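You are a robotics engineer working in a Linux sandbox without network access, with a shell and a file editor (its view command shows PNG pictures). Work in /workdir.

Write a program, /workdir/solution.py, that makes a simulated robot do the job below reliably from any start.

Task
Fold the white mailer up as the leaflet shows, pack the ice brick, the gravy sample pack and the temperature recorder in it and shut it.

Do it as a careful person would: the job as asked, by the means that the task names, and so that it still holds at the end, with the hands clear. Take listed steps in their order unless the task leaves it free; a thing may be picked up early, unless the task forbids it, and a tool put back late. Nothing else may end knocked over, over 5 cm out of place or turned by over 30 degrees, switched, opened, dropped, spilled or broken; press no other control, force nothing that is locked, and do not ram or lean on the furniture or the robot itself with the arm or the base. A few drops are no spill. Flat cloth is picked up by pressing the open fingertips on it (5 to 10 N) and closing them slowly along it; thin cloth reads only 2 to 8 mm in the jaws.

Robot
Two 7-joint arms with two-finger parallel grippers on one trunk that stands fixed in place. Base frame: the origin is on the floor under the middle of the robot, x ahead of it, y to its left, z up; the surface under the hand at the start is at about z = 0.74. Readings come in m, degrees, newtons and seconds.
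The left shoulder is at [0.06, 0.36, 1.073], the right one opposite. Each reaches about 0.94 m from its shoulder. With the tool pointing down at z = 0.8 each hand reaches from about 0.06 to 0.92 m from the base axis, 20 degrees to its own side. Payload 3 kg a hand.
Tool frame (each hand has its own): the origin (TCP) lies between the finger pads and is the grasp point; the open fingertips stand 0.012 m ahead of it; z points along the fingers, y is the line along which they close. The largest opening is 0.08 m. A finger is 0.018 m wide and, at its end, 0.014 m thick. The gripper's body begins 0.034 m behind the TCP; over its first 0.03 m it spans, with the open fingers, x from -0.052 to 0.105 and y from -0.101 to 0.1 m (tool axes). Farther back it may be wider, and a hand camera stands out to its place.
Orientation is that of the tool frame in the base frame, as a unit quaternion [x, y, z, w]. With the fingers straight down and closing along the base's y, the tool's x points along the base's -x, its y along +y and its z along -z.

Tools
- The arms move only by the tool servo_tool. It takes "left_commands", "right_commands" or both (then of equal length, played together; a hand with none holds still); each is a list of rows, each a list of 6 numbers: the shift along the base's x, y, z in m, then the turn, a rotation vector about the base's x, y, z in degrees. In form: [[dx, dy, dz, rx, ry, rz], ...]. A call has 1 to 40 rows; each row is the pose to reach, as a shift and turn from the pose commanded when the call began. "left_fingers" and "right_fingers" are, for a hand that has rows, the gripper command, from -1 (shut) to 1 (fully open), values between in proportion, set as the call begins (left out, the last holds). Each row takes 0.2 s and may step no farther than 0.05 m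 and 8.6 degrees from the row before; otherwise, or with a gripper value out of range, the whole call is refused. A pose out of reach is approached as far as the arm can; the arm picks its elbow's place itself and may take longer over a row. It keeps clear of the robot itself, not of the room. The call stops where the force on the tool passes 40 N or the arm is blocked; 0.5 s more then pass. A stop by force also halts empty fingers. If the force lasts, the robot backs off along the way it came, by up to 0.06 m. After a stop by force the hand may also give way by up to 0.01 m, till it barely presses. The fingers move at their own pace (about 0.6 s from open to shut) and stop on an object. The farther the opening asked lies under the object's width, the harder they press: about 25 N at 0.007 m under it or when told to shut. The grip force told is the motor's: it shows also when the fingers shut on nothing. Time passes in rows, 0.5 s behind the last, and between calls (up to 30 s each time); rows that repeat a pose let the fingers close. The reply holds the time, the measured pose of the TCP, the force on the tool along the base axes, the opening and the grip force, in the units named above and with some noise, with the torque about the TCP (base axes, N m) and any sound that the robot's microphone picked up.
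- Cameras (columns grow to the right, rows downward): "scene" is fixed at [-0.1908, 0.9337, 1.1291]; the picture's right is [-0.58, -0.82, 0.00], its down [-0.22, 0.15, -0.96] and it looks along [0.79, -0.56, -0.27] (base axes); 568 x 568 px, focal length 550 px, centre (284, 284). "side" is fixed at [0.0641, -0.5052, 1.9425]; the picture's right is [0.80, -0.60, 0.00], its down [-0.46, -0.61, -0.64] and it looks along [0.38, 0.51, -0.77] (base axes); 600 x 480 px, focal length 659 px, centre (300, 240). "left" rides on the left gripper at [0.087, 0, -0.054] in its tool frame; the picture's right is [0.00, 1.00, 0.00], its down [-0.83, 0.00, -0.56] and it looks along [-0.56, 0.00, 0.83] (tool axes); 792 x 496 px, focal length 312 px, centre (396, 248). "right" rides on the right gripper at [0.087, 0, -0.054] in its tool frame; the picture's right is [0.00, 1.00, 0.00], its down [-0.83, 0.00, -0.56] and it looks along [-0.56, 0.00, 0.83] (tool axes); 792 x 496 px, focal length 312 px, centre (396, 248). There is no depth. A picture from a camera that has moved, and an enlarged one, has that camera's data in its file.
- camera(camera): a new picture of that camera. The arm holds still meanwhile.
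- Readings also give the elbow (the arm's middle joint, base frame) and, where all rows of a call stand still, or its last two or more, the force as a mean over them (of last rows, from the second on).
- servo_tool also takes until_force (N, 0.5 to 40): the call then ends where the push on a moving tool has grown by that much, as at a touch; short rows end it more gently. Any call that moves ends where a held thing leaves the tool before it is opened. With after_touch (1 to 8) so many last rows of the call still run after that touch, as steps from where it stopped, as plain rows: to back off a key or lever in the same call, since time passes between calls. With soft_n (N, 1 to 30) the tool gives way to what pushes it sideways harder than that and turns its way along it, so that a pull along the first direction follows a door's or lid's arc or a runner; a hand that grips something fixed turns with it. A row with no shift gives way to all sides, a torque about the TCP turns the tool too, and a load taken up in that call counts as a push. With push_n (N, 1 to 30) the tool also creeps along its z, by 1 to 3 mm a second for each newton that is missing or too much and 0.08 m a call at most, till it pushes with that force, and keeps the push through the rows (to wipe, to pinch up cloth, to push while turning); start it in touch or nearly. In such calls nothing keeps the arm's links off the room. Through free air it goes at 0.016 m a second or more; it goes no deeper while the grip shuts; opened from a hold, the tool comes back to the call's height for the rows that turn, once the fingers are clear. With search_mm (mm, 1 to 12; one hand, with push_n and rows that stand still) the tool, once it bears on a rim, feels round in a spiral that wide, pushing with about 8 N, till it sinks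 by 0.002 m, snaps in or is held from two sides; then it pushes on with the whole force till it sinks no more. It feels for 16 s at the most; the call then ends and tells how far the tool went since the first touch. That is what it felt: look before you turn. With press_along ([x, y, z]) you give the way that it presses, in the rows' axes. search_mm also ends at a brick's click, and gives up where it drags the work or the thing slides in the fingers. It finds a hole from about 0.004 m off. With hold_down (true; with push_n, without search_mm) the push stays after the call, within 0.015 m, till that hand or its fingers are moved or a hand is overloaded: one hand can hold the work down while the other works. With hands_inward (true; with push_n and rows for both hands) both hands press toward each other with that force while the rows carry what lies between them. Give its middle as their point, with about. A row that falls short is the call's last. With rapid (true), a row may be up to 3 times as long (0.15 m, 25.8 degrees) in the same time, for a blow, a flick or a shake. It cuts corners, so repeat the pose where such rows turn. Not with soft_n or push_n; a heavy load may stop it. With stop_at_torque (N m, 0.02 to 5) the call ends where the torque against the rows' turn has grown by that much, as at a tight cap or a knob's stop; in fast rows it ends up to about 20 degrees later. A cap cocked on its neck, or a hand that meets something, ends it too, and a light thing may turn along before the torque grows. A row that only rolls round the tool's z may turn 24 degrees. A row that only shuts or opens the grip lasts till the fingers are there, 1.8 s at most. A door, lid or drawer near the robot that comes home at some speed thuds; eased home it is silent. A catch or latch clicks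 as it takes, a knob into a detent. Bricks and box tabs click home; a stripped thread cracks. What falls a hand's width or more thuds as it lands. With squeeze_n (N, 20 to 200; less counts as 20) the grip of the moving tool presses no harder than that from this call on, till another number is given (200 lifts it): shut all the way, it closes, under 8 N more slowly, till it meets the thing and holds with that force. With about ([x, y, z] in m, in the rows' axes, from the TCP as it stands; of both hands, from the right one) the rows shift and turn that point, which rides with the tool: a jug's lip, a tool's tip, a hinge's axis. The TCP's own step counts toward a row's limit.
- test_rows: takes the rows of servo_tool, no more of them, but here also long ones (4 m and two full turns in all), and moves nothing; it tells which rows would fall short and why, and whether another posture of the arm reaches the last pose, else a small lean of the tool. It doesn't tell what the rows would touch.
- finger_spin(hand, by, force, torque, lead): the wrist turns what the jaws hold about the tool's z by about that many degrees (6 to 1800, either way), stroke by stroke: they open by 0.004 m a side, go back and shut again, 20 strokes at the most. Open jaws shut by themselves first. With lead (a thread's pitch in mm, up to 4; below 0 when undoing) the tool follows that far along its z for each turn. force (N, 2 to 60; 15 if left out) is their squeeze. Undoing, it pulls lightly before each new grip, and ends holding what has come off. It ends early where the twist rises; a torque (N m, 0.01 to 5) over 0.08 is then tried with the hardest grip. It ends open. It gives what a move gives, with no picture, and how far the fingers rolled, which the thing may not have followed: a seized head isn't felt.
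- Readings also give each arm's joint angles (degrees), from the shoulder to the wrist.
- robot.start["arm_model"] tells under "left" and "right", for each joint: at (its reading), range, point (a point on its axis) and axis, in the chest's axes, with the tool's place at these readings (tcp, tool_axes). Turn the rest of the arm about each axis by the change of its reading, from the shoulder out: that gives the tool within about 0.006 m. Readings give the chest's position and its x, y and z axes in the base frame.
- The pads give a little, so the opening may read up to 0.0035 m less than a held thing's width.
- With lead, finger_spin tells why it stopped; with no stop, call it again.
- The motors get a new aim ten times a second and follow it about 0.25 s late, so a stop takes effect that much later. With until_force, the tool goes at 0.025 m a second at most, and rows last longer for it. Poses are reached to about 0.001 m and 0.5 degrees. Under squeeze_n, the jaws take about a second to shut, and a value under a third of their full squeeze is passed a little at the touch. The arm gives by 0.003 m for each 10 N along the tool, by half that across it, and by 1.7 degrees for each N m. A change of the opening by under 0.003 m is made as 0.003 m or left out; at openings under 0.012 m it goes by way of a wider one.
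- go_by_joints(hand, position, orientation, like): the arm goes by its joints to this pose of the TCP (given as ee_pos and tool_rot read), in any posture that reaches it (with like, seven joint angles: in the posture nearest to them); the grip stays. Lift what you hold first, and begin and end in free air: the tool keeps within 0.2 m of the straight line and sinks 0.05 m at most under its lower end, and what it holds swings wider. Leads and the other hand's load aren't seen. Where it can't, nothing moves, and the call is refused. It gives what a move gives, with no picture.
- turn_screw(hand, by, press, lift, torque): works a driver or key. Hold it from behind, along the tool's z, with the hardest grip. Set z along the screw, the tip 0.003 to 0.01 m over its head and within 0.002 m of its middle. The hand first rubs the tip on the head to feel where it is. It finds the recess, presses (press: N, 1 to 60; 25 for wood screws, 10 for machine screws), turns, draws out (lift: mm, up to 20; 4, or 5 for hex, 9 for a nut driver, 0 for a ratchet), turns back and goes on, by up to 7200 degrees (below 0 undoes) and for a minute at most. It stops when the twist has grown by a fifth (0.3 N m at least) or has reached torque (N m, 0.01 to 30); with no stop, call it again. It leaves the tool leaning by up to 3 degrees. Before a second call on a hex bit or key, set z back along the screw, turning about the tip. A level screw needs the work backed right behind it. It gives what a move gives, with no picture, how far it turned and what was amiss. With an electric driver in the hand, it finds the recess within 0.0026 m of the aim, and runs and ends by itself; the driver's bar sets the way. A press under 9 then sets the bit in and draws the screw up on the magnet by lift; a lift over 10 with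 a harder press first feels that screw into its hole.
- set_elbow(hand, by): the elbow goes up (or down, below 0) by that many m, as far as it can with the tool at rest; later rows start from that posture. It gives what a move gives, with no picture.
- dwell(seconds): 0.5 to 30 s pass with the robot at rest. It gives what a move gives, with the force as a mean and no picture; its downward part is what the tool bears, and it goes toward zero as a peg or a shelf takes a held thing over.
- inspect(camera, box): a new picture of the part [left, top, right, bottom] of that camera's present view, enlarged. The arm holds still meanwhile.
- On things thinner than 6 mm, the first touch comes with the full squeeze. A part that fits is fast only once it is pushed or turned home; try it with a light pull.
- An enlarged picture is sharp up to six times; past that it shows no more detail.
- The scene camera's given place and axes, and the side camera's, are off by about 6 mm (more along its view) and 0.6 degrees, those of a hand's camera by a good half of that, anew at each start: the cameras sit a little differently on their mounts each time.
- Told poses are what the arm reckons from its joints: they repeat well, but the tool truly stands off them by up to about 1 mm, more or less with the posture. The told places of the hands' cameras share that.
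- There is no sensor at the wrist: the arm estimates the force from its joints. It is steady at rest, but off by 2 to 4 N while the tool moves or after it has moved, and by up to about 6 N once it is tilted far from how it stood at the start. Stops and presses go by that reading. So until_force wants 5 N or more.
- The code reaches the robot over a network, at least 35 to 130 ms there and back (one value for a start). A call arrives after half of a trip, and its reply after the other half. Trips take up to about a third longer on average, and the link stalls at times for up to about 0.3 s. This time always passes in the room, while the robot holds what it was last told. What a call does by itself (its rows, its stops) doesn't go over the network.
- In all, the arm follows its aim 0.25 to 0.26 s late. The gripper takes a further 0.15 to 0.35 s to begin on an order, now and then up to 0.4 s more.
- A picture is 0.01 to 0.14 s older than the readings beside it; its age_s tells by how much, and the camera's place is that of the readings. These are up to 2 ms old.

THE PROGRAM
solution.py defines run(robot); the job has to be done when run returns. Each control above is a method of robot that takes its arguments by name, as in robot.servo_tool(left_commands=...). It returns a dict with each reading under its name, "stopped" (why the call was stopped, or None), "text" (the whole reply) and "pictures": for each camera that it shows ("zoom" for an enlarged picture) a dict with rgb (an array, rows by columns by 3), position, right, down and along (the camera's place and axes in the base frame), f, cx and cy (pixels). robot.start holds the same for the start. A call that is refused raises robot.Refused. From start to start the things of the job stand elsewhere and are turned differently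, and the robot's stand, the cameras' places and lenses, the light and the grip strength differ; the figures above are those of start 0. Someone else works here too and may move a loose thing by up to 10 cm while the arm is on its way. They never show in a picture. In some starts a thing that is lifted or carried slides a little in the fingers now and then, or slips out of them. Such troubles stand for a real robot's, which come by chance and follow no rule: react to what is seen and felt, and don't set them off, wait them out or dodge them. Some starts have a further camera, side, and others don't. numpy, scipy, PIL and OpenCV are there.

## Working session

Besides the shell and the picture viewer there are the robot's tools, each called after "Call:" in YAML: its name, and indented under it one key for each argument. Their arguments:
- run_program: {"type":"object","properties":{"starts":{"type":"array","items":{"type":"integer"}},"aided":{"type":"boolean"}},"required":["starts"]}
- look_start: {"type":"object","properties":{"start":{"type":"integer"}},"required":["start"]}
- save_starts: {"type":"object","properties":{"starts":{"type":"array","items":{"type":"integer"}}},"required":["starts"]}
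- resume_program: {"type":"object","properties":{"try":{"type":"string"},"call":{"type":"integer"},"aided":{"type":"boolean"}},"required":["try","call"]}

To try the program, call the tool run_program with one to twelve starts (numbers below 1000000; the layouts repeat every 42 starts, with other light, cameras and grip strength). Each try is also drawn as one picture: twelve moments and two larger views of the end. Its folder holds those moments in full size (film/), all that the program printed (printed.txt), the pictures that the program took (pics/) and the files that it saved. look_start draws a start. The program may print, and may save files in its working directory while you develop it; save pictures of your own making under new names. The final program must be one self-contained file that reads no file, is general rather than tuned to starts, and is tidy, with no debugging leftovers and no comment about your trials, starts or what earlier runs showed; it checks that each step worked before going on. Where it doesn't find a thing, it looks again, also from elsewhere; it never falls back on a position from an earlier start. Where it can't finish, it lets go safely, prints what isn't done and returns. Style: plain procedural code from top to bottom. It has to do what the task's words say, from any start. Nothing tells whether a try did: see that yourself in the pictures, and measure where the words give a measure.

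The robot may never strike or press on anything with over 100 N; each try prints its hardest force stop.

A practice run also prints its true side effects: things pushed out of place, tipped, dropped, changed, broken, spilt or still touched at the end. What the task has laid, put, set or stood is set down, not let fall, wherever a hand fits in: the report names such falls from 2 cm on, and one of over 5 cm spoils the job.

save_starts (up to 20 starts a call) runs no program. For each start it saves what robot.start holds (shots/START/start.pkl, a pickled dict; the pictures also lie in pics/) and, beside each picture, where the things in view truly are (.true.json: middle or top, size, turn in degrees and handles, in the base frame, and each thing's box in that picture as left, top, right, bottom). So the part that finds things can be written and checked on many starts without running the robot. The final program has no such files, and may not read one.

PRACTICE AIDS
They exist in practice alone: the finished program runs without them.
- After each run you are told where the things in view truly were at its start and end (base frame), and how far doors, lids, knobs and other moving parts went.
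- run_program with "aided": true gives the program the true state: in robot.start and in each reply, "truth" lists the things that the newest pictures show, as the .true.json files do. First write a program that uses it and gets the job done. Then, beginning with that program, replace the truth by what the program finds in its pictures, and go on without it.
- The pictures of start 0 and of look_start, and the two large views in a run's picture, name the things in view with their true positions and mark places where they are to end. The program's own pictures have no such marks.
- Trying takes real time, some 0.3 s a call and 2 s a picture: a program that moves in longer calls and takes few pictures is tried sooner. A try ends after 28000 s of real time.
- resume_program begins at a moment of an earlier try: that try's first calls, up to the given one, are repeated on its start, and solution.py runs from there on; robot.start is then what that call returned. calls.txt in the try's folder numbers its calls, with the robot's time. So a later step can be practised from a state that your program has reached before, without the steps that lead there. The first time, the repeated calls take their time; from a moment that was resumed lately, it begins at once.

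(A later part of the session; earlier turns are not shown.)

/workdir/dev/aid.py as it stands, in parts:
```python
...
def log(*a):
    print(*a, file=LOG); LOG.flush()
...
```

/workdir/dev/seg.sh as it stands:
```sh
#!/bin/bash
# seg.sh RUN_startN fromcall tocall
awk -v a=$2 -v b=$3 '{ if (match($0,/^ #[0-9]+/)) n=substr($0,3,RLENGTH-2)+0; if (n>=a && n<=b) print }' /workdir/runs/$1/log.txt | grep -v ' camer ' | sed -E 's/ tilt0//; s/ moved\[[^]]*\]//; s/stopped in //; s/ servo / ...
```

```bash
cd /workdir; cut -c1-210 runs/088_start24/log.txt | head -120
```

```text
== 0 survey () after call 0 t=0.0
 #1 4s servo survey:793 l13 m[-40.3 220.2 299.7] F[-1.1 -1. 1.1] g80.0/0 j[12,-22,-19,146,-8,56,-92] r13 m[-89.7 -320.1 400.3] F[-0.2 0.6 1.8] g80.0/0 j[21,-23,11,132,4,71,30]
 #2 4s camer take_picture:499<survey:794
V r ok a0.99/310 28s at[534.8 295.8 -30.4] moved[24.8 95.8 -30.4]
 #3 16s servo survey:804 l14 m[-120.2 -12.6 299.8] F[-1.4 -0.5 1. ] g80.0/0 j[-1,-31,3,154,2,57,1]
 #4 16s camer take_picture:499<survey:805
 #5 19s servo survey:804 l14 m[-79.8 156.5 299.9] F[-1.3 1.2 1.3] g80.0/0 j[7,-7,-19,131,-3,56,-101]
 #6 19s camer take_picture:499<survey:805
 #7 21s servo go_home:373<survey:806 l5 m[-119. 74.4 299.5] F[1.9 -0.1 0.3] g80.0/0 j[7,-22,-15,146,-7,56,-93]
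 #8 22s go_by go_by_joints:344<mind_posture:367 l [-14, -21, 6, 146, 2, 55, -100] e[-0.2 0.7 0.1] 
 #9 23s go_by go_by_joints:344<mind_posture:367 l [-24, -22, 16, 146, 7, 55, -104] e[0.2 -0.1 0.5] 
 #10 26s servo survey:804 r10 m[-21.3 -181.5 300.1] F[1.1 0.2 1.9] g80.0/0 j[32,16,25,103,-8,62,59]
 #11 26s camer take_picture:499<survey:805
 #12 29s servo survey:804 r10 m[9.7 -175.4 300.3] F[1. 0.2 -0.7] g80.0/0 j[24,19,31,101,-11,63,-1]
 #13 29s camer take_picture:499<survey:805
CAL True [542.4 300.7 -30.3] None {'left': [0.55, 2.77, 5.75, 0.05, -0.0, -0.15], 'right': [2.95, 4.61, 2.61, 0.21, -0.04, 0.01]} 0.99 table [ 372. -464.] leaflet [860. 416.]
I ice brick [456.1 -76.   78.5]
I gravy sample pack [593.  -43.   60.8]
I temperature recorder [ 735.1 -110.9  175.5]
== 1 clear_table () after call 13 t=28.7
 #14 39s servo find_item:768<pick:842 r18 m[366.3 -261.6 94.6] F[-0.4 0.1 0.8] g80.0/0 j[13,46,9,86,-9,48,30]
 #15 39s camer take_picture:499<find_item:769
I temperature recorder [ 734.5 -110.9  175.5]
 #16 41s servo pick:845<move_aside:885 r3 m[366. -261.5 41.8] F[0.3 0.8 1.3] g80.0/0 j[14,51,8,85,-9,44,30]
 #17 43s servo pick:846<move_aside:885 r6 m[366.1 -261.8 18.9] F[-0.7 -1.5 1.3] g80.0/0 j[14,54,8,84,-10,43,30]
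 #18 45s servo pick:848<move_aside:885 r5 m[366. -262. 19.7] F[0.4 1.4 0.5] g35.2/36 j[14,54,8,84,-10,43,30]
 #19 46s servo pick:852<move_aside:885 r3 m[366.5 -262. 48.1] F[-0.4 -0.9 0.1] g35.2/36 j[14,51,8,85,-9,45,30]
 #20 49s servo move_aside:890 r11 m[195.8 -523.5 47.5] F[0.1 -0.4 0.2] g35.2/36 j[6,15,8,154,-11,11,24]
 #21 51s servo set_down:863<move_aside:891 r7 m[195.9 -523.4 19.7] F[-1.3 -1.1 0.3] g35.2/36 j[9,21,4,152,-14,7,26]
 #22 53s servo set_down:865<move_aside:891 r5 m[195.8 -523.4 19.6] F[-1.5 -0.9 0.4] g48.0/0 j[9,21,4,152,-14,7,26]
 #23 54s servo set_down:867<move_aside:891 r4 m[195.4 -523.6 89.8] F[-1.3 0.4 -0.2] g48.0/0 j[2,7,12,156,-5,18,20]
 #24 57s servo find_item:768<pick:842 r13 m[117.7 -376.1 96.3] F[-0.2 -0.3 -0.2] g80.0/0 j[4,17,29,140,-19,26,-30]
 #25 57s camer take_picture:499<find_item:769
I ice brick [455.2 -76.7  78.2]
 #26 59s servo pick:845<move_aside:885 r3 m[117.3 -377.3 42.4] F[-0.2 0.7 1.5] g80.0/0 j[10,25,21,138,-27,20,-23]
 #27 60s servo pick:846<move_aside:885 r6 m[117.9 -377.6 21. ] F[-0.7 -2.7 2.5] g80.0/0 j[12,29,18,137,-30,18,-21]
 #28 62s servo pick:848<move_aside:885 r5 m[117.9 -377.5 21.1] F[-1. -1.9 2.5] g51.5/37 j[12,29,18,137,-30,18,-21]
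 #29 64s servo pick:852<move_aside:885 r3 m[117.4 -377.3 48.9] F[0.4 -0.2 -1.9] g51.5/36 j[9,24,22,139,-26,21,-24]
 #30 66s servo move_aside:890 r10 m[325.3 -448. 49.2] F[-0.1 -0.8 -0.4] g51.5/37 j[5,29,6,126,-6,25,16]
 #31 68s servo set_down:863<move_aside:891 r7 m[324.8 -447.5 21.2] F[0.8 -1.2 2. ] g51.5/37 j[6,33,5,125,-7,22,17]
 #32 70s servo set_down:865<move_aside:891 r5 m[324.8 -447.5 21.2] F[0.8 -1.3 2.3] g64.3/0 j[6,33,5,125,-7,22,17]
 #33 72s servo set_down:867<move_aside:891 r4 m[324.7 -448.1 90.5] F[1.9 -0.1 0.2] g64.3/0 j[5,23,7,128,-5,30,15]
 #34 75s servo find_item:768<pick:842 r11 m[217.2 -279.3 96. ] F[-0.6 0.3 0.3] g80.0/0 j[11,32,20,113,-17,37,-19]
 #35 75s camer take_picture:499<find_item:769
I gravy sample pack [591.  -43.9  59.8]
 #36 77s servo pick:845<move_aside:885 r3 m[216.3 -280.8 42.6] F[0.5 0. 0.9] g80.0/0 j[13,38,17,112,-20,32,-16]
 #37 78s servo pick:846<move_aside:885 r6 m[215.7 -281. 20.7] F[0.2 -0.5 2.6] g80.0/0 j[14,41,16,111,-20,31,-16]
 #38 80s servo pick:848<move_aside:885 r5 m[215.7 -281. 20.7] F[0.3 -0.2 2.3] g44.2/0 j[14,41,16,111,-20,31,-16]
WITHDRAW Setback('the gravy sample pack is not in the fingers')
 #39 82s servo withdraw:432<withdraw:1698 l5 m[-122.6 66.4 300.2] F[1.5 0.8 0.4] g80.0/0 j[-24,-22,15,145,7,56,-104]
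 #40 83s servo withdraw:435<withdraw:1698 l1 m[-122.7 66.5 300.2] F[1.5 0.8 0.5] g80.0/0 j[-24,-22,15,145,7,56,-104]
 #41 84s servo withdraw:432<withdraw:1698 r5 m[215.7 -281. 20.7] F[0.1 -0.4 2.6] g44.2/0 j[14,41,16,111,-20,31,-16]
 #42 86s servo withdraw:435<withdraw:1698 r6 m[215.5 -281.3 111. ] F[-0.3 -1.3 1.2] g44.2/0 j[11,30,20,114,-16,39,-19]
 #43 90s servo go_home:373<withdraw:436 r16 m[301.3 -659. 300. ] F[1.2 0.9 0.1] g44.2/0 j[-10,-21,2,146,1,55,-99]
 #44 91s go_by go_by_joints:344<mind_posture:367 r [-23, -22, 14, 146, 6, 56, -103] e[0. 0.3 0.3] 
 #45 95s servo find_item:768<pick:839 r17 m[107. -424.8 399.8] F[2.4 -1.2 1.7] g80.0/0 j[-29,-39,51,130,30,79,8]
 #46 95s camer take_picture:499<find_item:769
I gravy sample pack [639.2 -13.6  62.3]
 #47 102s servo find_item:768<pick:842 r18 m[242.7 -230.8 95.4] F[0.1 -1.1 0.6] g80.0/0 j[-11,53,49,96,-48,54,-5]
 #48 102s camer take_picture:499<find_item:769
I gravy sample pack [635.8 -14.7  60.6]
 #49 105s servo pick:845<move_aside:885 r3 m[240.4 -232.4 43.1] F[0.2 1. 0.6] g80.0/0 j[-8,57,45,96,-50,50,-2]
 #50 107s servo pick:846<move_aside:885 r6 m[239.7 -233.1 20.8] F[-0.5 -0.3 2.3] g80.0/0 j[-6,59,43,94,-51,48,-2]
 #51 109s servo pick:848<move_aside:885 r5 m[239.7 -233.1 20.9] F[-1.1 -0.8 1.7] g51.2/37 j[-6,59,43,95,-51,48,-2]
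 #52 110s servo pick:852<move_aside:885 r3 m[240.6 -232.6 48.8] F[0.9 0.5 0.1] g51.2/36 j[-8,56,45,96,-49,50,-3]
 #53 112s servo move_aside:890 r9 m[455. -371.3 48.8] F[-1.2 -1.1 0.2] g51.2/36 j[-19,55,34,88,-38,49,29]
 #54 114s servo set_down:863<move_aside:891 r7 m[454.5 -371.8 20.9] F[0.6 -0.9 3.3] g51.2/37 j[-18,58,34,87,-40,48,30]
 #55 116s servo set_down:865<move_aside:891 r5 m[454.5 -371.8 20.9] F[0.3 -0.9 3.6] g64.3/0 j[-18,58,34,87,-40,48,30]
 #56 118s servo set_down:867<move_aside:891 r4 m[454.5 -372.2 90. ] F[-0.8 0.6 1. ] g64.3/0 j[-21,51,37,90,-36,52,29]
== 2 raise_front () after call 56 t=117.6
 #57 122s servo look:673<raise_front:1107 r20 m[9.9 -174.8 300. ] F[-1.2 -1.3 1.5] g80.0/0 j[0,34,63,97,-32,70,11]
 #58 124s go_by go_by_joints:344<mind_posture:367 r [18, 23, 39, 98, -16, 65, 2] e[0.5 -0.1 0.4] 
 #59 125s go_by go_by_joints:344<mind_posture:367 r [29, 20, 26, 98, -10, 64, -2] e[0.1 0.3 -0.1] 
 #60 125s camer take_picture:499<look:676
V r ok a0.99/312 0s at[542.3 300.1 -30.4] moved[-0.2 -0.5 -0. ]
 #61 125s test_ can_reach:382<feasible:1113 ok
 #62 125s test_ can_reach:382<feasible:1114 SHORT right hand would fall short: row 1, 2, 3 (row 1: the arm would meet the other arm; short by 0.15 m and 53.0 degrees; no clear posture reaches the last pose from
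 #63 125s test_ can_reach:382<feasible:1113 ok
 #64 125s test_ can_reach:382<feasible:1114 SHORT right hand would fall short: row 1, 2, 3 (row 1: the arm would meet the other arm; short by 0.15 m and 53.0 degrees; no clear posture reaches the last pose from
 #65 125s test_ can_reach:382<feasible:1113 SHORT right hand would fall short: row 1, 2 (row 1: the arm is stretched; short by 0.026 m and 11.0 degrees; no clear posture reaches the last pose from here)
 #66 130s servo go_home:373<lift_front:1160 r17 m[301.2 -658.1 300. ] F[-0.2 0.7 1.3] g80.0/0 j[2,-21,-10,146,-4,56,-95]
 #67 131s go_by go_by_joints:344<mind_posture:367 r [-22, -22, 14, 146, 6, 56, -103] e[-0.4 -0.5 -0.1] 
 #68 134s servo lift_front:1162<raise_front:1119 l9 m[97.5 0.3 159.5] F[0.7 -2.2 0.2] g80.0/0 j[-3,42,22,84,-22,95,-5]
 #69 138s servo press:393<lift_front:1163 l12 m[38.2 -0. 25.9] F[-0.6 0.1 1.5] g80.0/0 j[-6,46,20,99,-26,77,-2]
 #70 140s servo press:396<lift_front:1163 l5 m[38.4 -0.2 17.8] F[-2.1 -1.2 5.1] g80.0/0 j[-5,47,20,99,-26,76,-2]
 #71 142s servo press:401<lift_front:1163 l8 m[38.2 -0.3 17.4] F[-0.3 -1.6 32.2] g80.0/0 j[-6,47,20,99,-26,76,-2]
 #72 143s servo press:403<lift_front:1163 l7 m[38.4 0.6 17.9] F[-0.7 0.4 6.7] g80.0/0 j[-6,47,20,99,-26,75,-2] STOP stopped in row 5 (left hand): the force on the tool passed its limit at 40 N (the readings are
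WITHDRAW Setback('stopped in row 5 (left hand): the force on the tool passed its limit at 40 N (the readings are from after the stop); the commanded pose is now the measured one')
 #73 145s servo withdraw:432<withdraw:1698 r5 m[301.3 -658. 299.8] F[-0.3 -1.4 1.4] g80.0/0 j[-22,-22,13,146,6,56,-103]
 #74 146s servo withdraw:435<withdraw:1698 r1 m[301.4 -658. 299.8] F[-0.2 -1.6 1.7] g80.0/0 j[-22,-22,13,146,6,56,-103]
 #75 147s servo go_home:373<withdraw:436 r3 m[301.4 -658. 299.8] F[-0.1 -1.6 1.5] g80.0/0 j[-22,-22,13,146,6,56,-103]
 #76 149s servo unpress:412<withdraw:426 l8 m[38. -0.1 47.1] F[0.1 -1.7 0.1] g80.0/0 j[-6,43,21,101,-24,77,-2]
 #77 153s servo go_home:373<withdraw:436 l17 m[-123. 67.1 300.2] F[-0.3 0.3 1.8] g80.0/0 j[-20,-22,11,146,5,55,-103]
 #78 154s go_by go_by_joints:344<mind_posture:367 l [-25, -22, 16, 146, 7, 56, -104] e[0.1 0.6 0.2] 
 #79 158s servo look:673<front_is_up:1187 r17 m[9.3 -175.1 299.4] F[-1. -1.6 1.3] g80.0/0 j[10,26,49,98,-21,66,5]
 #80 160s go_by go_by_joints:344<mind_posture:367 r [28, 20, 27, 98, -10, 64, -2] e[0.1 0.3 0. ] 
 #81 160s camer take_picture:499<look:676
V r ok a0.99/313 0s at[541.6 300. -30.3] moved[-0.6 -0.1 0. ]
CHECK front_is_up FAILED
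 #82 161s servo look:673<raise_front:1107 r3 m[9.9 -175.2 300. ] F[1.1 1. 0. ] g80.0/0 j[28,20,27,99,-10,64,-2]
 #83 161s camer take_picture:499<look:676
V r ok a0.99/311 0s at[541.5 300.3 -30.3] moved[-0.1 0.3 0. ]
 #84 161s test_ can_reach:382<feasible:1113 ok
 #85 161s test_ can_reach:382<feasible:1114 SHORT right hand would fall short: row 1, 2, 3 (row 1: the arm would meet the other arm; short by 0.152 m and 54.0 degrees; no clear posture reaches the last pose fro
 #86 161s test_ can_reach:382<feasible:1113 ok
 #87 161s test_ can_reach:382<feasible:1114 SHORT right hand would fall short: row 1, 2, 3 (row 1: the arm would meet the other arm; short by 0.152 m and 54.0 degrees; no clear posture reaches the last pose fro
 #88 161s test_ can_reach:382<feasible:1113 SHORT right hand would fall short: row 1, 2 (row 1: the arm is stretched; short by 0.026 m and 11.0 degrees; no clear posture reaches the last pose from here)
 #89 166s servo go_home:373<lift_front:1160 r17 m[301.7 -658. 300.3] F[-0.2 0.2 -0.3] g80.0/0 j[1,-21,-9,146,-4,56,-95]
 #90 168s go_by go_by_joints:344<mind_posture:367 r [-22, -22, 13, 146, 6, 56, -103] e[-0.1 -0.2 0.2] 
 #91 170s servo lift_front:1162<raise_front:1119 l9 m[98.2 0.5 159.6] F[1.3 0. 2.7] g80.0/0 j[-4,42,24,84,-22,96,-4]
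 #92 173s servo press:393<lift_front:1163 l12 m[38.9 -0.1 26.5] F[-0.6 -0.9 2.7] g80.0/0 j[-6,47,21,99,-26,77,-1]
 #93 175s servo press:396<lift_front:1163 l5 m[38.3 -0.1 17.8] F[-1. -0.5 4. ] g80.0/0 j[-6,48,21,99,-26,76,-1]
 #94 177s servo press:401<lift_front:1163 l8 m[38.2 -0.1 17.4] F[1.8 0.3 33.7] g80.0/0 j[-6,47,21,99,-26,76,-1]
 #95 179s servo press:403<lift_front:1163 l7 m[38.1 -0.1 17.5] F[6.2 -3.6 26.9] g80.0/0 j[-6,47,21,100,-26,75,-1]
 #96 187s servo lift_front:1164<raise_front:1119 r27 m[-167.3 -10.8 50.2] F[-0.2 -1.1 0.6] g80.0/0 j[69,82,-12,27,11,71,94] !! right hand out of reach, approached as far as the arm can: row 26 (row 26: the arm 
WITHDRAW OutOfReach('the right hand cannot get there')
 #97 189s servo withdraw:432<withdraw:1698 r5 m[-167.2 -10.7 50.2] F[-0.4 -1.2 1. ] g80.0/0 j[69,82,-12,27,11,71,94]
 #98 190s servo withdraw:435<withdraw:1698 r6 m[-168.3 -12.6 123.6] F[0.9 -0.5 0.6] g80.0/0 j[70,68,-10,41,9,70,94] !! right hand out of reach, approached as far as the arm can: row 6 (row 6: the arm would meet
 #99 191s servo go_home:373<withdraw:436 r25 m[-168.3 -12.7 123.9] F[1.6 -0.4 1.1] g80.0/0 j[70,68,-10,41,9,70,94] !! right hand out of reach, approached as far as the arm can: row 1 (row 1: the arm would meet 
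 #100 192s servo go_home:373<withdraw:436 r22 m[-154.4 -32.1 129.2] F[0.2 -0.8 1.6] g80.0/0 j[71,59,-10,58,8,63,89] !! right hand out of reach, approached as far as the arm can: row 1 (row 1: the arm would meet
```

```bash
cd /workdir; grep -n '!!' runs/088_start24/log.txt | sed -E 's/.*(#[0-9]+ [0-9]+s).*(j\[[^]]*\]).*!!/\1 \2/' | cut -c1-260 | head -30; echo; W=200 dev/seg.sh 088_start31 56 150 | grep -v go_by | grep -v go_home| cut -c1-200 | head -90
```

```text
#96 187s j[69,82,-12,27,11,71,94] right hand out of reach, approached as far as the arm can: row 26 (row 26: the arm is stretched; short by 0.01 m and 0.0 degrees)
#98 190s j[70,68,-10,41,9,70,94] right hand out of reach, approached as far as the arm can: row 6 (row 6: the arm would meet the other arm; short by 0.016 m and 0.0 degrees)
#99 191s j[70,68,-10,41,9,70,94] right hand out of reach, approached as far as the arm can: row 1 (row 1: the arm would meet the other arm; short by 0.038 m and 0.0 degrees)
#100 192s j[71,59,-10,58,8,63,89] right hand out of reach, approached as far as the arm can: row 1 (row 1: the arm would meet the other arm; short by 0.014 m and 2.0 degrees)
#120 235s j[6,26,55,106,-25,60,67] right hand out of reach, approached as far as the arm can: row 15 (row 15: the arm would meet the other arm; short by 0.005 m and 1.0 degrees)
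#133 262s j[34,71,34,31,-15,85,-82] right hand out of reach, approached as far as the arm can: row 10 (row 10: the arm is stretched; short by 0.009 m and 3.0 degrees)
#134 263s j[36,70,28,30,-10,85,-84] right hand out of reach, approached as far as the arm can: row 2 (row 2: the arm is stretched; short by 0.018 m and 5.0 degrees)
#138 268s j[37,70,25,28,-7,87,-84] right hand out of reach, approached as far as the arm can: row 2 (row 2: the arm is stretched; short by 0.016 m and 0.0 degrees)
#158 310s j[70,80,-14,30,14,70,94] right hand out of reach, approached as far as the arm can: row 26 (row 26: the arm is stretched; short by 0.011 m and 0.0 degrees)
#160 313s j[72,69,-15,41,13,70,93] right hand out of reach, approached as far as the arm can: row 5 (row 5: the arm would meet the other arm; short by 0.004 m and 0.0 degrees)
#161 313s j[72,69,-15,41,13,70,93] right hand out of reach, approached as far as the arm can: row 1 (row 1: the arm would meet the other arm; short by 0.039 m and 0.0 degrees)
#162 314s j[76,59,-19,59,16,63,85] right hand out of reach, approached as far as the arm can: row 1 (row 1: the arm would meet the other arm; short by 0.013 m and 2.0 degrees)

 #57 120s lift_front:1162 l12 m[97.6 0.1 160.2] F[0.1 0.9 2.6] g79.9/0 j[6,50,26,72,-6,98,24]
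 #58 123s press:393 l12 m[38.9 0.2 26.4] F[0. -1.4 3. ] g79.9/0 j[5,52,25,90,-8,78,23]
 #59 124s press:396 l5 m[38.9 0.4 18.2] F[-1.1 -1. 6.5] g79.9/0 j[5,54,25,90,-8,77,23]
 #60 127s press:401 l8 m[38.8 0.4 17.9] F[2.8 -1.8 30.7] g79.9/0 j[5,53,24,90,-8,76,23]
 #61 129s press:403 l6 m[38.7 0.4 17.9] F[5.8 -2.7 29.1] g79.9/0 j[5,53,24,90,-8,76,23]
 #62 134s lift_front:1164 r24 m[-167.4 -0.5 50. ] F[-1.4 -0.4 0.3] g79.9/0 j[-67,-47,129,121,59,40,29]
V r ok a0.82/78 1s at[506.4 95.1 -7.7]
 #64 137s curl_front:1131 r5 m[-144.3 -1.1 17.7] F[-1.3 0.6 0.9] g40.0/0 j[-73,-51,132,118,62,39,26]
 #65 139s curl_front:1132 r8 m[-144.2 -0.3 11.5] F[-2. 0.3 1.1] g40.0/0 j[-73,-52,133,117,63,39,25]
 #66 142s curl_front:1135 r10 m[-141.4 0.2 11.3] F[-23.1 -0.3 4.9] g40.3/2 j[-74,-52,133,116,63,40,25]
 #67 146s curl_front:1137 r18 m[-124.2 -0.6 38.6] F[-0.9 -1.1 -0.8] g40.0/0 j[-73,-50,130,117,60,42,26]
 #68 148s curl_front:1139 r7 m[-148.9 -0.4 49.9] F[0.1 -1.5 -0.5] g40.0/0 j[-69,-47,129,120,59,41,28]
 #69 150s curl_front:1142 r4 m[-146.5 -0.7 15.8] F[0. -0.6 0.9] g40.0/0 j[-72,-51,133,118,63,39,26]
 #70 151s curl_front:1143 r4 m[-144.4 -0.6 11.9] F[0.5 -0.9 0.8] g40.0/0 j[-73,-52,133,117,63,39,26]
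 #71 154s curl_front:1135 r10 m[-138.5 0. 11.6] F[-15.4 -1.3 5.3] g40.3/1 j[-74,-52,133,116,63,40,26]
 #72 158s curl_front:1137 r18 m[-123.6 -1. 38.9] F[0.8 0.3 0.6] g40.0/0 j[-73,-50,130,117,60,42,26]
 #73 160s curl_front:1139 r7 m[-148.9 -0.2 50.5] F[1. -0.4 0.8] g40.0/0 j[-68,-48,128,120,60,41,28]
 #74 161s curl_front:1142 r4 m[-146.3 -0.3 15.7] F[0.3 -1.1 1.3] g40.0/0 j[-72,-51,133,118,62,39,26]
 #75 162s curl_front:1143 r4 m[-144. -0.7 11.7] F[-0.8 -1.7 1.6] g40.0/0 j[-73,-52,133,117,63,39,26]
 #76 165s curl_front:1135 r10 m[-137.1 -0.3 11.5] F[-13.6 -0.9 3.2] g40.0/1 j[-74,-52,133,116,63,40,26]
 #77 169s curl_front:1137 r18 m[-122.6 -0.4 37.4] F[-1.4 -0.4 0.3] g40.0/0 j[-73,-50,130,117,60,41,26]
 #78 172s curl_front:1139 r8 m[-148.6 -0.9 50.2] F[0.4 -1. -0.3] g40.0/0 j[-69,-48,128,120,59,41,28]
 #79 173s curl_front:1142 r4 m[-146.5 -1.2 15.5] F[0.7 0.2 0.3] g40.0/0 j[-72,-52,132,118,63,39,26]
 #80 174s curl_front:1143 r4 m[-144.6 -0.7 11.9] F[0.6 -0.6 0.5] g40.0/0 j[-72,-52,133,117,64,39,26]
WITHDRAW Setback('the front wall slips off the fingers')
 #81 176s withdraw:432 r5 m[-144.7 -0.7 12. ] F[0.1 -0.7 0.6] g40.0/0 j[-72,-52,133,117,64,39,26]
 #82 178s withdraw:435 r6 m[-145.6 -2.4 101.2] F[-0.9 0. 1. ] g40.0/0 j[-64,-43,122,122,54,44,31]
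 #84 185s unpress:412 l9 m[41.3 -0.1 36.1] F[0.2 -0.5 1.2] g79.9/0 j[5,51,25,91,-8,78,23]
 #87 194s look:673 r11 m[10.1 -174.5 300. ] F[-0.8 -0.2 0.1] g79.9/0 j[-8,-4,41,127,3,56,-51]
V r ok a1.00/316 1s at[508.8 96.9 -7.8] front=-0
CHECK front_is_up FAILED
 #90 198s look:673 r3 m[10. -175. 299.9] F[0.6 -0.2 0.5] g79.9/0 j[12,-3,20,127,1,56,-50]
V r ok a1.00/316 0s at[508.8 96.9 -7.8]
 #92 198s test_ can_reach:382 ok
 #93 198s test_ can_reach:382 ok
 #96 206s lift_front:1162 l12 m[97.8 0.1 160.2] F[0.9 1.2 1.7] g79.9/0 j[6,50,25,72,-6,98,23]
 #97 209s press:393 l12 m[38.6 -0. 26.1] F[-0.1 -0.7 2.2] g79.9/0 j[5,52,24,90,-8,78,23]
 #98 210s press:396 l5 m[38.8 0.1 18.2] F[-0.1 -0.1 4.7] g79.9/0 j[5,53,24,90,-8,77,23]
 #99 213s press:401 l8 m[38.6 0.1 17.8] F[4.1 -0.1 30. ] g79.9/0 j[5,53,24,90,-8,76,23]
 #100 214s press:403 l6 m[38.5 0.1 17.9] F[5.4 -2.1 28.8] g79.9/0 j[5,53,24,91,-8,76,23]
 #101 220s lift_front:1164 r24 m[-168.2 -0.6 50.6] F[0.2 -0.4 -0.6] g79.9/0 j[-67,-47,129,121,59,40,30]
V r ok a0.83/76 1s at[506.5 95.2 -7.7]
 #103 223s curl_front:1131 r5 m[-144.2 -1. 17.8] F[-1.2 0.4 1.5] g40.0/0 j[-73,-51,132,118,62,39,26]
 #104 225s curl_front:1132 r8 m[-144.5 -0.2 11.7] F[-0.6 0.9 0.5] g40.0/0 j[-73,-52,133,117,63,39,25]
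 #105 228s curl_front:1135 r10 m[-141.2 -0.2 11.7] F[-20.7 -0.3 4.4] g40.3/2 j[-74,-52,133,116,63,40,25]
 #106 232s curl_front:1137 r18 m[-124.4 -0.6 39. ] F[-1.2 0.5 -0.6] g40.0/0 j[-73,-50,130,117,60,42,26]
 #107 234s curl_front:1139 r7 m[-148.7 0.1 50. ] F[-2.3 0.3 0.1] g40.0/0 j[-69,-47,129,120,59,41,28]
 #108 235s curl_front:1142 r4 m[-145.9 -0.5 15.3] F[-1.2 0.5 1.5] g40.0/0 j[-72,-51,133,118,62,39,26]
 #109 237s curl_front:1143 r4 m[-144.5 0. 12. ] F[-1.2 0.2 2.3] g40.0/0 j[-73,-52,133,117,63,39,26]
 #110 239s curl_front:1135 r10 m[-138.2 0.4 11.6] F[-14.6 1.6 6.7] g40.0/0 j[-74,-52,133,116,63,40,26]
 #111 243s curl_front:1137 r18 m[-123.2 -0.6 38.4] F[-1.9 -1.2 0.2] g40.0/0 j[-73,-50,130,117,60,42,26]
 #112 245s curl_front:1139 r7 m[-149.3 -0.2 50.1] F[-1.7 -1.5 1.3] g40.0/0 j[-68,-48,128,120,59,41,28]
 #113 247s curl_front:1142 r4 m[-146.3 -0.8 16. ] F[-1.4 0.1 1.7] g40.0/0 j[-72,-51,133,118,62,39,26]
 #114 248s curl_front:1143 r4 m[-144.4 -0.6 11.3] F[-2.4 0.6 1.7] g40.0/0 j[-73,-52,134,117,63,38,26]
 #115 251s curl_front:1135 r10 m[-137. -0.3 11.7] F[-13.2 -0.5 3. ] g40.3/2 j[-74,-52,133,116,62,40,26]
 #116 255s curl_front:1137 r18 m[-122.5 -0.7 38.2] F[-0.4 -0.1 -0.6] g40.0/0 j[-73,-50,130,117,60,41,26]
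 #117 257s curl_front:1139 r8 m[-148.5 -0.7 50.1] F[-0.5 -0.5 0.1] g40.0/0 j[-69,-48,128,120,59,41,28]
 #118 259s curl_front:1142 r4 m[-146.3 -0.5 15.4] F[-0.5 -0.8 0.7] g40.0/0 j[-72,-52,132,118,63,39,26]
 #119 260s curl_front:1143 r4 m[-143.8 -0. 12.2] F[-1.4 -0.8 0.6] g40.0/0 j[-72,-52,133,117,63,39,26]
WITHDRAW Setback('the front wall slips off the fingers')
 #120 262s withdraw:432 r5 m[-144. 0. 12.3] F[-1.3 -0.7 0.4] g40.0/0 j[-72,-52,133,117,63,39,26]
 #121 264s withdraw:435 r6 m[-145.7 -2. 101.7] F[-1. -0.8 0.1] g40.0/0 j[-64,-42,122,122,53,44,31]
 #123 271s unpress:412 l9 m[40.8 0.5 36.1] F[0.1 -0.7 1. ] g79.9/0 j[5,51,24,91,-7,78,23]
 #126 279s look:673 r11 m[9.8 -174.6 299.6] F[-2.2 -0.5 -1.2] g79.9/0 j[-9,-5,42,128,4,56,-52]
V r ok a1.00/316 1s at[508.6 96.8 -7.6] front=0
CHECK front_is_up FAILED
 #132 286s look:673 r3 m[10.1 -174.9 299.8] F[-2.2 0.5 -0.8] g79.9/0 j[3,-3,29,127,2,56,-51]
V r ok a1.00/316 0s at[508.5 96.9 -7.6]
 #138 291s test_ can_reach:382 ok
 #139 291s test_ can_reach:382 ok
 #142 298s lift_front:1162 l12 m[97.6 0.4 160.3] F[-0.3 0.2 2.9] g79.9/0 j[7,49,24,72,-5,97,23]
 #143 301s press:393 l12 m[38.9 -0.3 26.4] F[0.8 -0.7 2.3] g79.9/0 j[6,52,24,90,-7,77,23]
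 #144 303s press:396 l5 m[38.8 -0.4 18. ] F[-0.7 -0.2 4. ] g79.9/0 j[6,53,23,90,-7,77,23]
 #145 305s press:401 l8 m[38.6 -0.4 17.6] F[1.8 -1.2 30.1] g79.9/0 j[6,53,23,91,-7,76,23]
 #146 307s press:403 l7 m[38.4 -0.5 17.7] F[8.8 -3.6 27.6] g79.9/0 j[6,52,23,91,-7,75,23]
 #147 311s lift_front:1164 r24 m[-165.5 -255.6 192.5] F[0. 1.2 -0.3] g79.9/0 j[-10,-41,61,164,48,49,16] STOP row 15 (left hand): passed its limit at 40 N
WITHDRAW Setback('row 15 (left hand): passed its limit at 40 N
 #148 312s withdraw:432 r5 m[-166.4 -256. 193.2] F[-2.3 0.2 0.7] g79.9/0 j[-10,-41,61,164,48,49,16]
 #149 314s withdraw:435 r6 m[-169. -257.7 283.4] F[0. -1.5 -1. ] g79.9/0 j[-7,-53,48,158,40,67,17]
```

View /workdir/runs/088_start24/film.png

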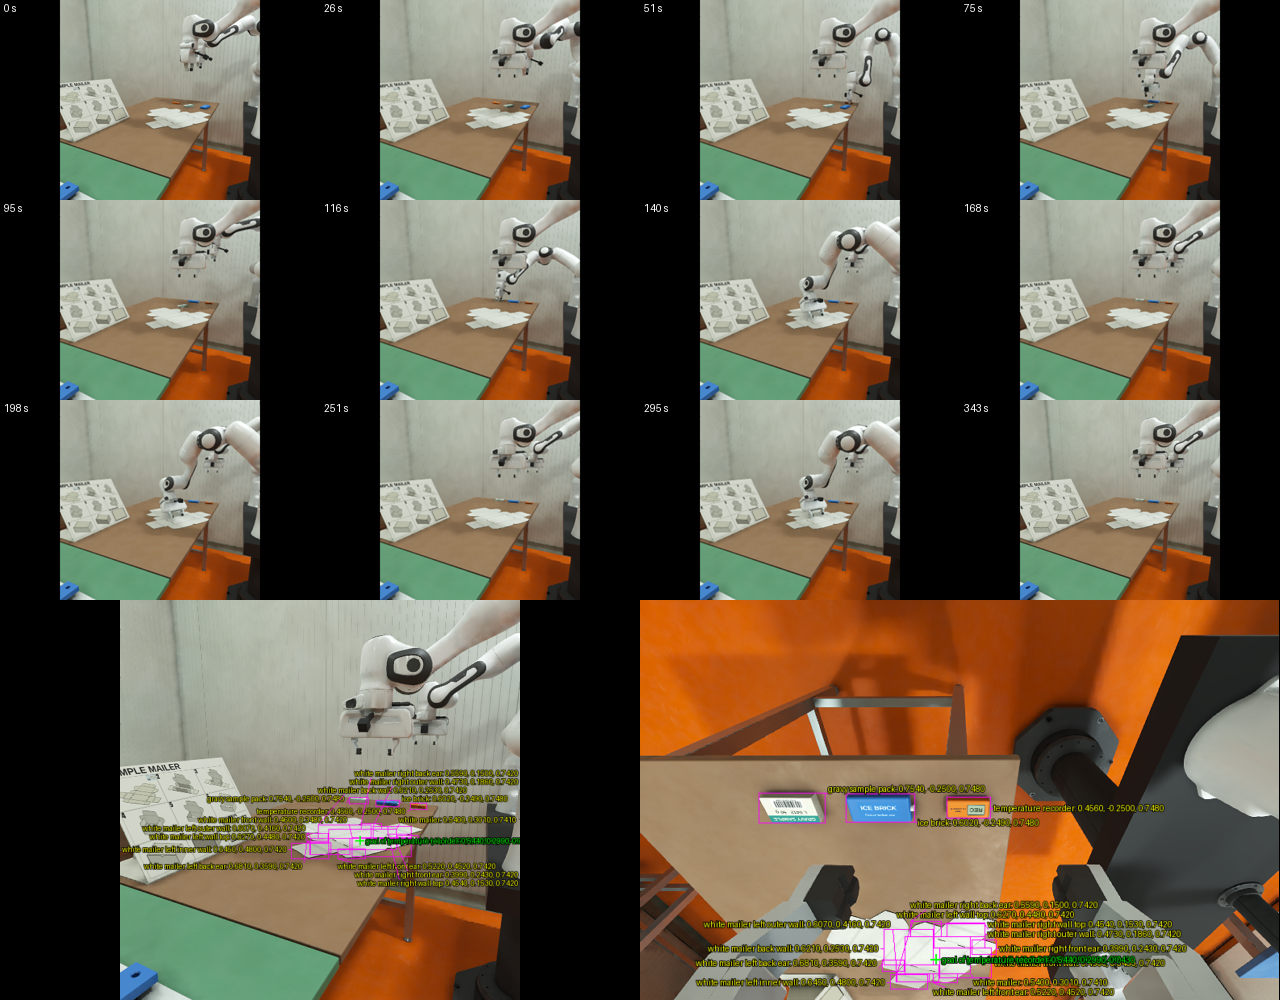

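```bash
cd /workdir; cat > /tmp/cf.py <<'E'
import re,sys,glob
for run in sys.argv[1:]:
  for f in sorted(glob.glob(f'runs/{run}_start*/log.txt'), key=lambda s:int(re.search(r'start(\d+)',s)[1])):
    L=open(f).read().split('\n')
    n=re.search(r'start(\d+)',f)[1]
    cal=[l for l in L if l.startswith('CAL')]
    pl=re.search(r'\[[^]]*\]',cal[0])[0] if cal else ''
    c=[l for l in L if re.search(r'servo curl_front',l)]
    out=[]
    for l in c:
        m=re.search(r'curl_front:(\d+)\S* (\w)(\d+) m\[([^]]*)\] F\[([^]]*)\].*j(\[[^]]*\])',l)
        out.append((int(m[1]),m[2],[float(x) for x in m[4].split()],[float(x) for x in m[5].split()],m[6],'STOP' in l))
    if not out: continue
    l0=out[0][0]; o=''
    for ln,h,p,F,j,st in out[:9]:
        if ln==l0+1: o+=f' | {h} z{p[2]:.1f} Fz{F[2]:.1f} J3={eval(j)[2]}'
        elif ln==l0+4: o+=f' | X{p[0]:.1f} z{p[2]:.1f} N{(F[0]**2+F[1]**2)**.5:.0f} Fz{F[2]:.0f}'
        elif ln==l0+6: o+=f' -> X{p[0]:.1f} z{p[2]:.0f} N{(F[0]**2+F[1]**2)**.5:.0f}'
        if st: o+=' STOP'
    print(run,n,pl,o[:150])
E
python3 /tmp/cf.py 084 085 088
```

```text
084 0 [455.4 248.5   0.1]  | r z11.4 Fz2.4 J3=18 | X-137.1 z11.1 N11 Fz2 -> X-131.2 z39 N14
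084 1 [434.5 200.9 -12. ]  | r z12.7 Fz2.8 J3=0 | X-136.6 z13.0 N9 Fz4 -> X-131.1 z40 N14
084 4 [381.  283.3  18.5]  | r z13.3 Fz3.5 J3=25 | X-135.3 z13.2 N9 Fz2 -> X-131.6 z40 N16
084 5 [471.3 167.6  10.9]  | r z12.6 Fz4.4 J3=145 | X-137.4 z12.7 N12 Fz6 -> X-130.9 z39 N14
084 7 [542.8 179.3 -97.5]  | l z13.1 Fz3.9 J3=10 | X-136.5 z13.2 N11 Fz2 -> X-130.5 z42 N15
084 10 [626.7 174.4  37.8]  | r z13.5 Fz4.8 J3=20 | X-136.4 z13.4 N14 Fz6 -> X-131.1 z39 N18
084 12 [608.4 291.2  71.1]  | r z12.6 Fz2.9 J3=28 | X-137.0 z12.6 N19 Fz6 -> X-130.4 z39 N20
084 13 [507.9 204.2  -1.2]  | r z13.1 Fz3.2 J3=135 | X-136.0 z13.2 N10 Fz2 -> X-131.2 z40 N15
084 17 [559.7 145.2  -9.9]  | r z12.9 Fz3.0 J3=136 | X-136.6 z13.1 N10 Fz2 -> X-131.3 z40 N15
084 18 [479.8 222.5  16.1]  | r z11.6 Fz-0.7 J3=36 | X-137.1 z11.1 N11 Fz3 -> X-130.9 z39 N15
084 19 [528.6 244.  -23. ]  | l z13.1 Fz3.7 J3=17 | X-137.4 z13.2 N14 Fz4 -> X-130.4 z39 N16
085 4 [380.9 283.2  18.4]  | r z13.2 Fz2.9 J3=24 | X-135.4 z13.0 N8 Fz2 -> X-131.7 z40 N17
085 44 [548.3 176.1 -31.5]  | r z12.9 Fz4.5 J3=126 | X-136.8 z13.1 N8 Fz0 -> X-130.9 z41 N12
085 45 [541.4 143.   64.1]  | r z13.1 Fz5.0 J3=26 | X-136.8 z13.0 N15 Fz5 -> X-131.0 z39 N19
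085 48 [547.  260.9 -40.2]  | l z12.9 Fz3.8 J3=3 | X-137.0 z12.8 N12 Fz2 -> X-130.9 z40 N17
085 50 [507.4 186.6  28.3]  | r z13.4 Fz2.7 J3=27 | X-135.4 z13.6 N7 Fz7 -> X-130.6 z39 N18
085 51 [587.4 178.2 -46.8]  | l z13.2 Fz3.7 J3=12 | X-136.7 z13.5 N15 Fz3 -> X-131.0 z40 N21
085 53 [537.  251.9  -6.5]  | r z12.2 Fz1.7 J3=137 | X-137.0 z12.2 N10 Fz2 -> X-130.9 z40 N12
085 56 [574.3 243.9 108.4]  | r z12.9 Fz2.0 J3=25 | X-136.8 z12.8 N10 Fz1 -> X-131.3 z40 N13
085 58 [472.7 164.8 -23.5]  | r z12.7 Fz2.3 J3=-5 | X-137.1 z12.7 N12 Fz3 -> X-131.3 z40 N16
085 61 [529.1 244.2 -23.1]  | l z13.2 Fz5.9 J3=16 | X-137.1 z13.3 N13 Fz5 -> X-130.1 z40 N17
088 20 [517.5 237.3 -34.7]  | l z12.9 Fz9.1 J3=9 | X-136.1 z13.2 N10 Fz9 -> X-130.3 z39 N17
088 21 [605.9 254.9  68.6]  | r z12.8 Fz2.5 J3=26 | X-135.8 z12.9 N17 Fz5 -> X-130.2 z38 N19
088 22 [443.3 189.4 -33. ]  | r z13.5 Fz3.6 J3=-4 | X-137.1 z13.9 N9 Fz1 -> X-124.4 z41 N2 | X-136.7 z14.0 N9 Fz2 -> X-129.6 z42 N11
088 23 [543.8 303.5 -12.7]  | r z13.2 Fz3.8 J3=135 | X-136.5 z13.4 N9 Fz1 -> X-123.9 z41 N1 | X-136.9 z13.1 N8 Fz0 -> X-129.5 z40 N10
088 25 [514.4 158.5  -0.5]  | r z13.0 Fz3.8 J3=138 | X-136.2 z13.1 N10 Fz2 -> X-131.9 z39 N16
088 26 [361.7 145.1   1.2]  | r z11.6 Fz-0.4 J3=126 | X-137.6 z10.8 N14 Fz2 -> X-131.1 z39 N17
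088 27 [431.5 248.5 -17.4]  | r z11.5 Fz-1.1 J3=-1 | X-136.3 z11.7 N7 Fz0 -> X-131.2 z39 N11
088 28 [493.8 209.1 -36.4]  | l z12.9 Fz9.6 J3=11 | X-136.0 z12.9 N12 Fz10 -> X-130.5 z39 N21
088 29 [567.8  81.8 -19.1]  | r z12.6 Fz2.9 J3=133 | X-137.4 z13.0 N13 Fz5 -> X-131.3 z40 N19
088 30 [514.2 239.5  -7.1]  | r z13.2 Fz2.6 J3=135 | X-136.3 z13.1 N10 Fz-0 -> X-131.1 z41 N15
088 31 [508.3  97.3  -8. ]  | r z11.9 Fz-0.2 J3=133 | X-141.0 z11.5 N21 Fz5 -> X-133.6 z16 N1 STOP | r z11.5 Fz1.1 J3=133 | X-141.4 z11.3 N23 Fz5 -> X-124.2 z39 N1
```

```bash
cd /workdir; cat dev/dry2.py; sed -n 120,160p dev/aid.py; grep -h CAL runs/088_start31/log.txt | cut -c1-250 | sed 's/{.*}//'
```

```text
# offline dry run of dev/sol.py: reach, arm-arm, hand-hand, table
import sys,json,pickle; sys.path.insert(0,'/workdir/dev')
import numpy as np
from dry import parts,samples,handhand,armarm,Refused,sdf
from kin import fk,ik
from scipy.spatial.transform import Rotation as Rot
import sol
from sol import S,V,HANDS,LEFT,RIGHT,SIZE,wrap
np.set_printoptions(precision=0,suppress=True,linewidth=200)
def where():
    f=sys._getframe(2); o=[]
    while f and f.f_code.co_name not in('achieve','run'):
        if f.f_code.co_name not in('move','go','note','jaws','visit','travel','dwell','<genexpr>'): o.append(f'{f.f_code.co_name}:{f.f_lineno}')
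        f=f.f_back
    return '<'.join(o)
CP={}
def cardpts():
    import cv2
    axes,orig=sol.panel_frames(S.place,S.folds); o={}
    for i,(n,(*_,poly)) in enumerate(sol.PANELS.items()):
        if n not in CP:
            poly=np.array(poly,float); e=[a+(b-a)*t for a,b in zip(poly,np.roll(poly,1,0)) for t in np.linspace(0,1,int(np.linalg.norm(a-b)/8)+2)]
            g=[(x,y) for x in np.arange(poly[:,0].min(),poly[:,0].max(),12) for y in np.arange(poly[:,1].min(),poly[:,1].max(),12) if cv2.pointPolygonTest(poly.astype(np.float32),(x,y),False)>0]
            CP[n]=np.c_[np.array(e+g),np.zeros(len(e)+len(g))]
        o[n]=CP[n]@axes[i].T+orig[i]
    return o
class Dry:
    Refused=Refused
    def __init__(s,n):
        s.start=st=pickle.load(open(f'/workdir/shots/{n}/start.pkl','rb'))
        s.q={h:np.array(st[h+'_joint angles']) for h in HANDS}; s.p={h:np.array(st[h+'_ee_pos']) for h in HANDS}; s.R={h:Rot.from_quat(st[h+'_tool_rot']) for h in HANDS}; s.g={h:80 for h in HANDS}
        s.T={}
        for c in('scene','left','right'):
            for t in json.load(open(f'/workdir/shots/{n}/pics/000_{c}.true.json'))['things']: s.T[t['name']]=t
        s.n=0; s.t=0; s.REP={}
    def rep(s,text=''):
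        r={'text':text,'stopped':None,'pictures':s.start['pictures']}
        for h in HANDS: r.update({h+'_ee_pos':s.p[h],h+'_tool_rot':s.R[h].as_quat(),h+'_contact_force':[0,0,0],h+'_finger_gap':s.g[h]/1000,h+'_elbow':[0,0,1.4],h+'_joint angles':list(s.q[h])})
        return r
    def dwell(s,seconds): s.t+=seconds; return s.rep()
    def set_elbow(s,hand,by):
        for _ in range(12):
            q=s.q[hand].copy(); d=np.clip(q[2]-(0 if abs(q[2])<90 else 160*np.sign(q[2])),-8,8); q[2]-=d; q[0]+=d*.7
            q,e=ik(hand,s.p[hand],s.R[hand],q,iters=30)
            if e<1e-3: s.q[hand]=q
        return s.rep()
    def go_by_joints(s,hand,position,orientation,like):
        q,e=ik(hand,s.p[hand],s.R[hand],like)
        if e>1e-3: raise Refused()
        s.q[hand]=q; return s.rep()
    def hand(s,h): return (s.p[h]*1000,s.R[h].as_matrix(),s.g[h])
    def test_rows(s,**k):
        h=[h for h in HANDS if h+'_commands' in k][0]; q=s.q[h]; p,R=s.p[h],s.R[h]; bad=False
        for r in k[h+'_commands']:
            p1,R1=s.p[h]+r[:3],Rot.from_rotvec(r[3:],degrees=True)*s.R[h]; d=(R1*R.inv()).as_rotvec()
            for t in np.linspace(0,1,7)[1:]: q,e=ik(h,p+(p1-p)*t,Rot.from_rotvec(d*t)*R,q,iters=30)
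            bad|=e>1e-3; p,R=p1,R1
        return {'text':'would fall short' if bad else 'ok'}
    def servo_tool(s,**k):
        s.n+=1; hs=[h for h in HANDS if h+'_commands' in k]; p0=dict(s.p); R0=dict(s.R); W={}; w=where()
        def note(key,v,t):
            if key not in W or v<W[key][0]: W[key]=(v,t)
        for h in HANDS:
            if h+'_fingers' in k:
                s.g[h]=g=(k[h+'_fingers']+1)*40
                if g==0 and 'pinch_front' in w or 'fold_tuck' in w and g==0 and 'hold_side' not in w: s.g[h]=2.5
                if g==0 and('hold_side' in w or 'roll_side' in w and 'nudge' not in w and 'pinch' not in w): s.g[h]=9.2
                if 'pick' in w and g<50: s.g[h]=g+7
        N=len(k[hs[0]+'_commands']); s.t+=N*.2+.6
        assert 1<=N<=40 and all(len(k[h+'_commands'])==N for h in hs),w
        transit=not any(x in w for x in('carry','crease_back','raise_side','roll_side','swing_ear','fold_','shut_lid','lift_front','nudge','press')) or 'look' in w.split('<')[0] or 'pinch' in w or 'hold_side' in w or 'release' in w
        for i in range(N):
            for h in hs:
                r=k[h+'_commands'][i]; p=p0[h]+r[:3]; R=Rot.from_rotvec(r[3:],degrees=True)*R0[h]
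                if np.linalg.norm(p-s.p[h])>.05 or np.degrees((R*s.R[h].inv()).magnitude())>8.6: note('STEP',-1,f'row {i} {np.degrees((R*s.R[h].inv()).magnitude()):.1f}')
                s.p[h],s.R[h]=p,R
            if i%2 and i<N-1: continue
            for h in hs:
                s.q[h],e=ik(h,s.p[h],s.R[h],s.q[h],iters=30)
                if e>1e-3: note(h+' reach',-e*1000,f'row {i}/{N} {s.q[h].round()}')
                if abs(s.q[h][5])<12 and VERB: note(h+' j6',abs(s.q[h][5]),f'row {i} {s.q[h].round()}')
                p,R,g=s.hand(h); P=parts(g,sol.SIGN[h])
                for n,pts in samples(P).items():
                    w_=pts@R.T+p; z=w_[:,2].min()-740
                    if z<6 and not n.startswith(('tip','fin')): note(h+' table',z,n)
                    d=(w_[w_[:,2]<740+230,:2]-S.leaflet).min(1) if S.leaflet is not None else []
                    if len(d) and d.max()>-5: note(h+' leaflet',-d.max(),n)
                if transit and p[2]<740+330:
                    for n,pts in cardpts().items():
                        for kk,d in sdf(P,(pts-p)@R).items():
                            if d<5 and not(kk.startswith(('tip','fin')) and(n=='front' or 'side' in w or 'press' in w)): note(h+' card',d-1.5,kk+'/'+n+f' row {i}/{N}')
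            d,t=armarm(s.q['left'],s.q['right'])
            if d<8: note('arm',d,t+f' row {i}/{N} {s.q[LEFT].round()} {s.q[RIGHT].round()}')
            if np.linalg.norm(s.p['left']-s.p['right'])<.27:
                d,t=handhand(s.hand('left'),s.hand('right'))
                if d<8: note('hand',d,t+f' row {i}/{N}')
        if W:
            D=s.REP.setdefault(w,{})
            for a,b in W.items():
                if a not in D or b[0]<D[a][0]: D[a]=b
        if TRACE and any(t in w.split('<')[0] for t in TRACE): print(w,s.q[LEFT].round(),s.q[RIGHT].round())
        if 'curl_front' in w and N==18: r=s.rep(); r[hs[0]+'_ee_pos']=s.p[hs[0]]+[0,0,.005]; return r
        txt='heard: click, click' if 'roll_side' in w and N==11 else ''
        return s.rep(txt)
CARD=0; VERB=0; TRACE=()
LEAF={0:(870,400)}
def one(n,last=99,place=None):
    r=Dry(n); tp=lambda t,o=0:V(t['centre'][0]*1000,t['centre'][1]*1000,wrap(t['yaw']+o))
    first=[True]
    def fit_mailer(view,*a):
        if first[0]: S.place=tp(r.T['white mailer'],90) if place is None else V(*place); first[0]=False
        S.unsure=set(); return True
    def table(view): S.table_corner=V(380,-330); S.leaflet=V(800,330)
    sol.fit_mailer=fit_mailer; sol.take_picture=lambda h:None; sol.measure_table=table; sol.calibrate=lambda v:True
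    sol.fit_item=lambda v,k:S.items[k] if k in S.items else tp(r.T[k])
    def is_packed(k): sol.look(RIGHT,sol.pose(RIGHT,-15,-20,290,-90)); return True
    sol.is_packed=is_packed; sol.stray_card=lambda v:0
    sol.begin(r); steps=sol.job_steps()
    out=[]
    try:
        for st in steps[:last+1]: sol.achieve(*st[1:])
        sol.withdraw()
    except sol.Failure as e: out.append(f'FAIL {st[0]}')
    out+= [f'  {w} '+'; '.join(f'{a} {b[0]:.0f} {b[1]}' for a,b in W.items()) for w,W in r.REP.items() if CARD or not all('card' in a for a in W)][:7]
    return f'start {n} {tp(r.T["white mailer"],90) if place is None else place} calls {r.n} t {r.t:.0f}\n'+'\n'.join(out)
def job(a): return one(*a)
if __name__=='__main__':
    from multiprocessing import Pool
    last=int(sys.argv[1])
    import os; exec(os.environ.get('SET',''))
    for o in Pool(2,maxtasksperchild=1).imap(job,[(int(n),last) for n in sys.argv[2:]]): print(o,flush=True)
        if not ok and STRICT: raise SystemExit
        return ok
    _achieve(act, checked if check else None, *args)
_begin = begin
def begin(robot):
    if BLOB:
        b = pickle.loads(zlib.decompress(base64.b64decode(BLOB))); vars(S).update(b['S']); S.robot = Proxy(robot); D.n = b['n']
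    else: _begin(Proxy(robot))
_run = run
def run(robot):
    try: _run(robot)
    except SystemExit: log('EXIT')
    except Exception: log(traceback.format_exc()); raise
    log('END', D.t, D.n)
CAL True [508.3  97.3  -8. ] None  0.99 table [ 372. -560.] leaflet [860. 284.]
```

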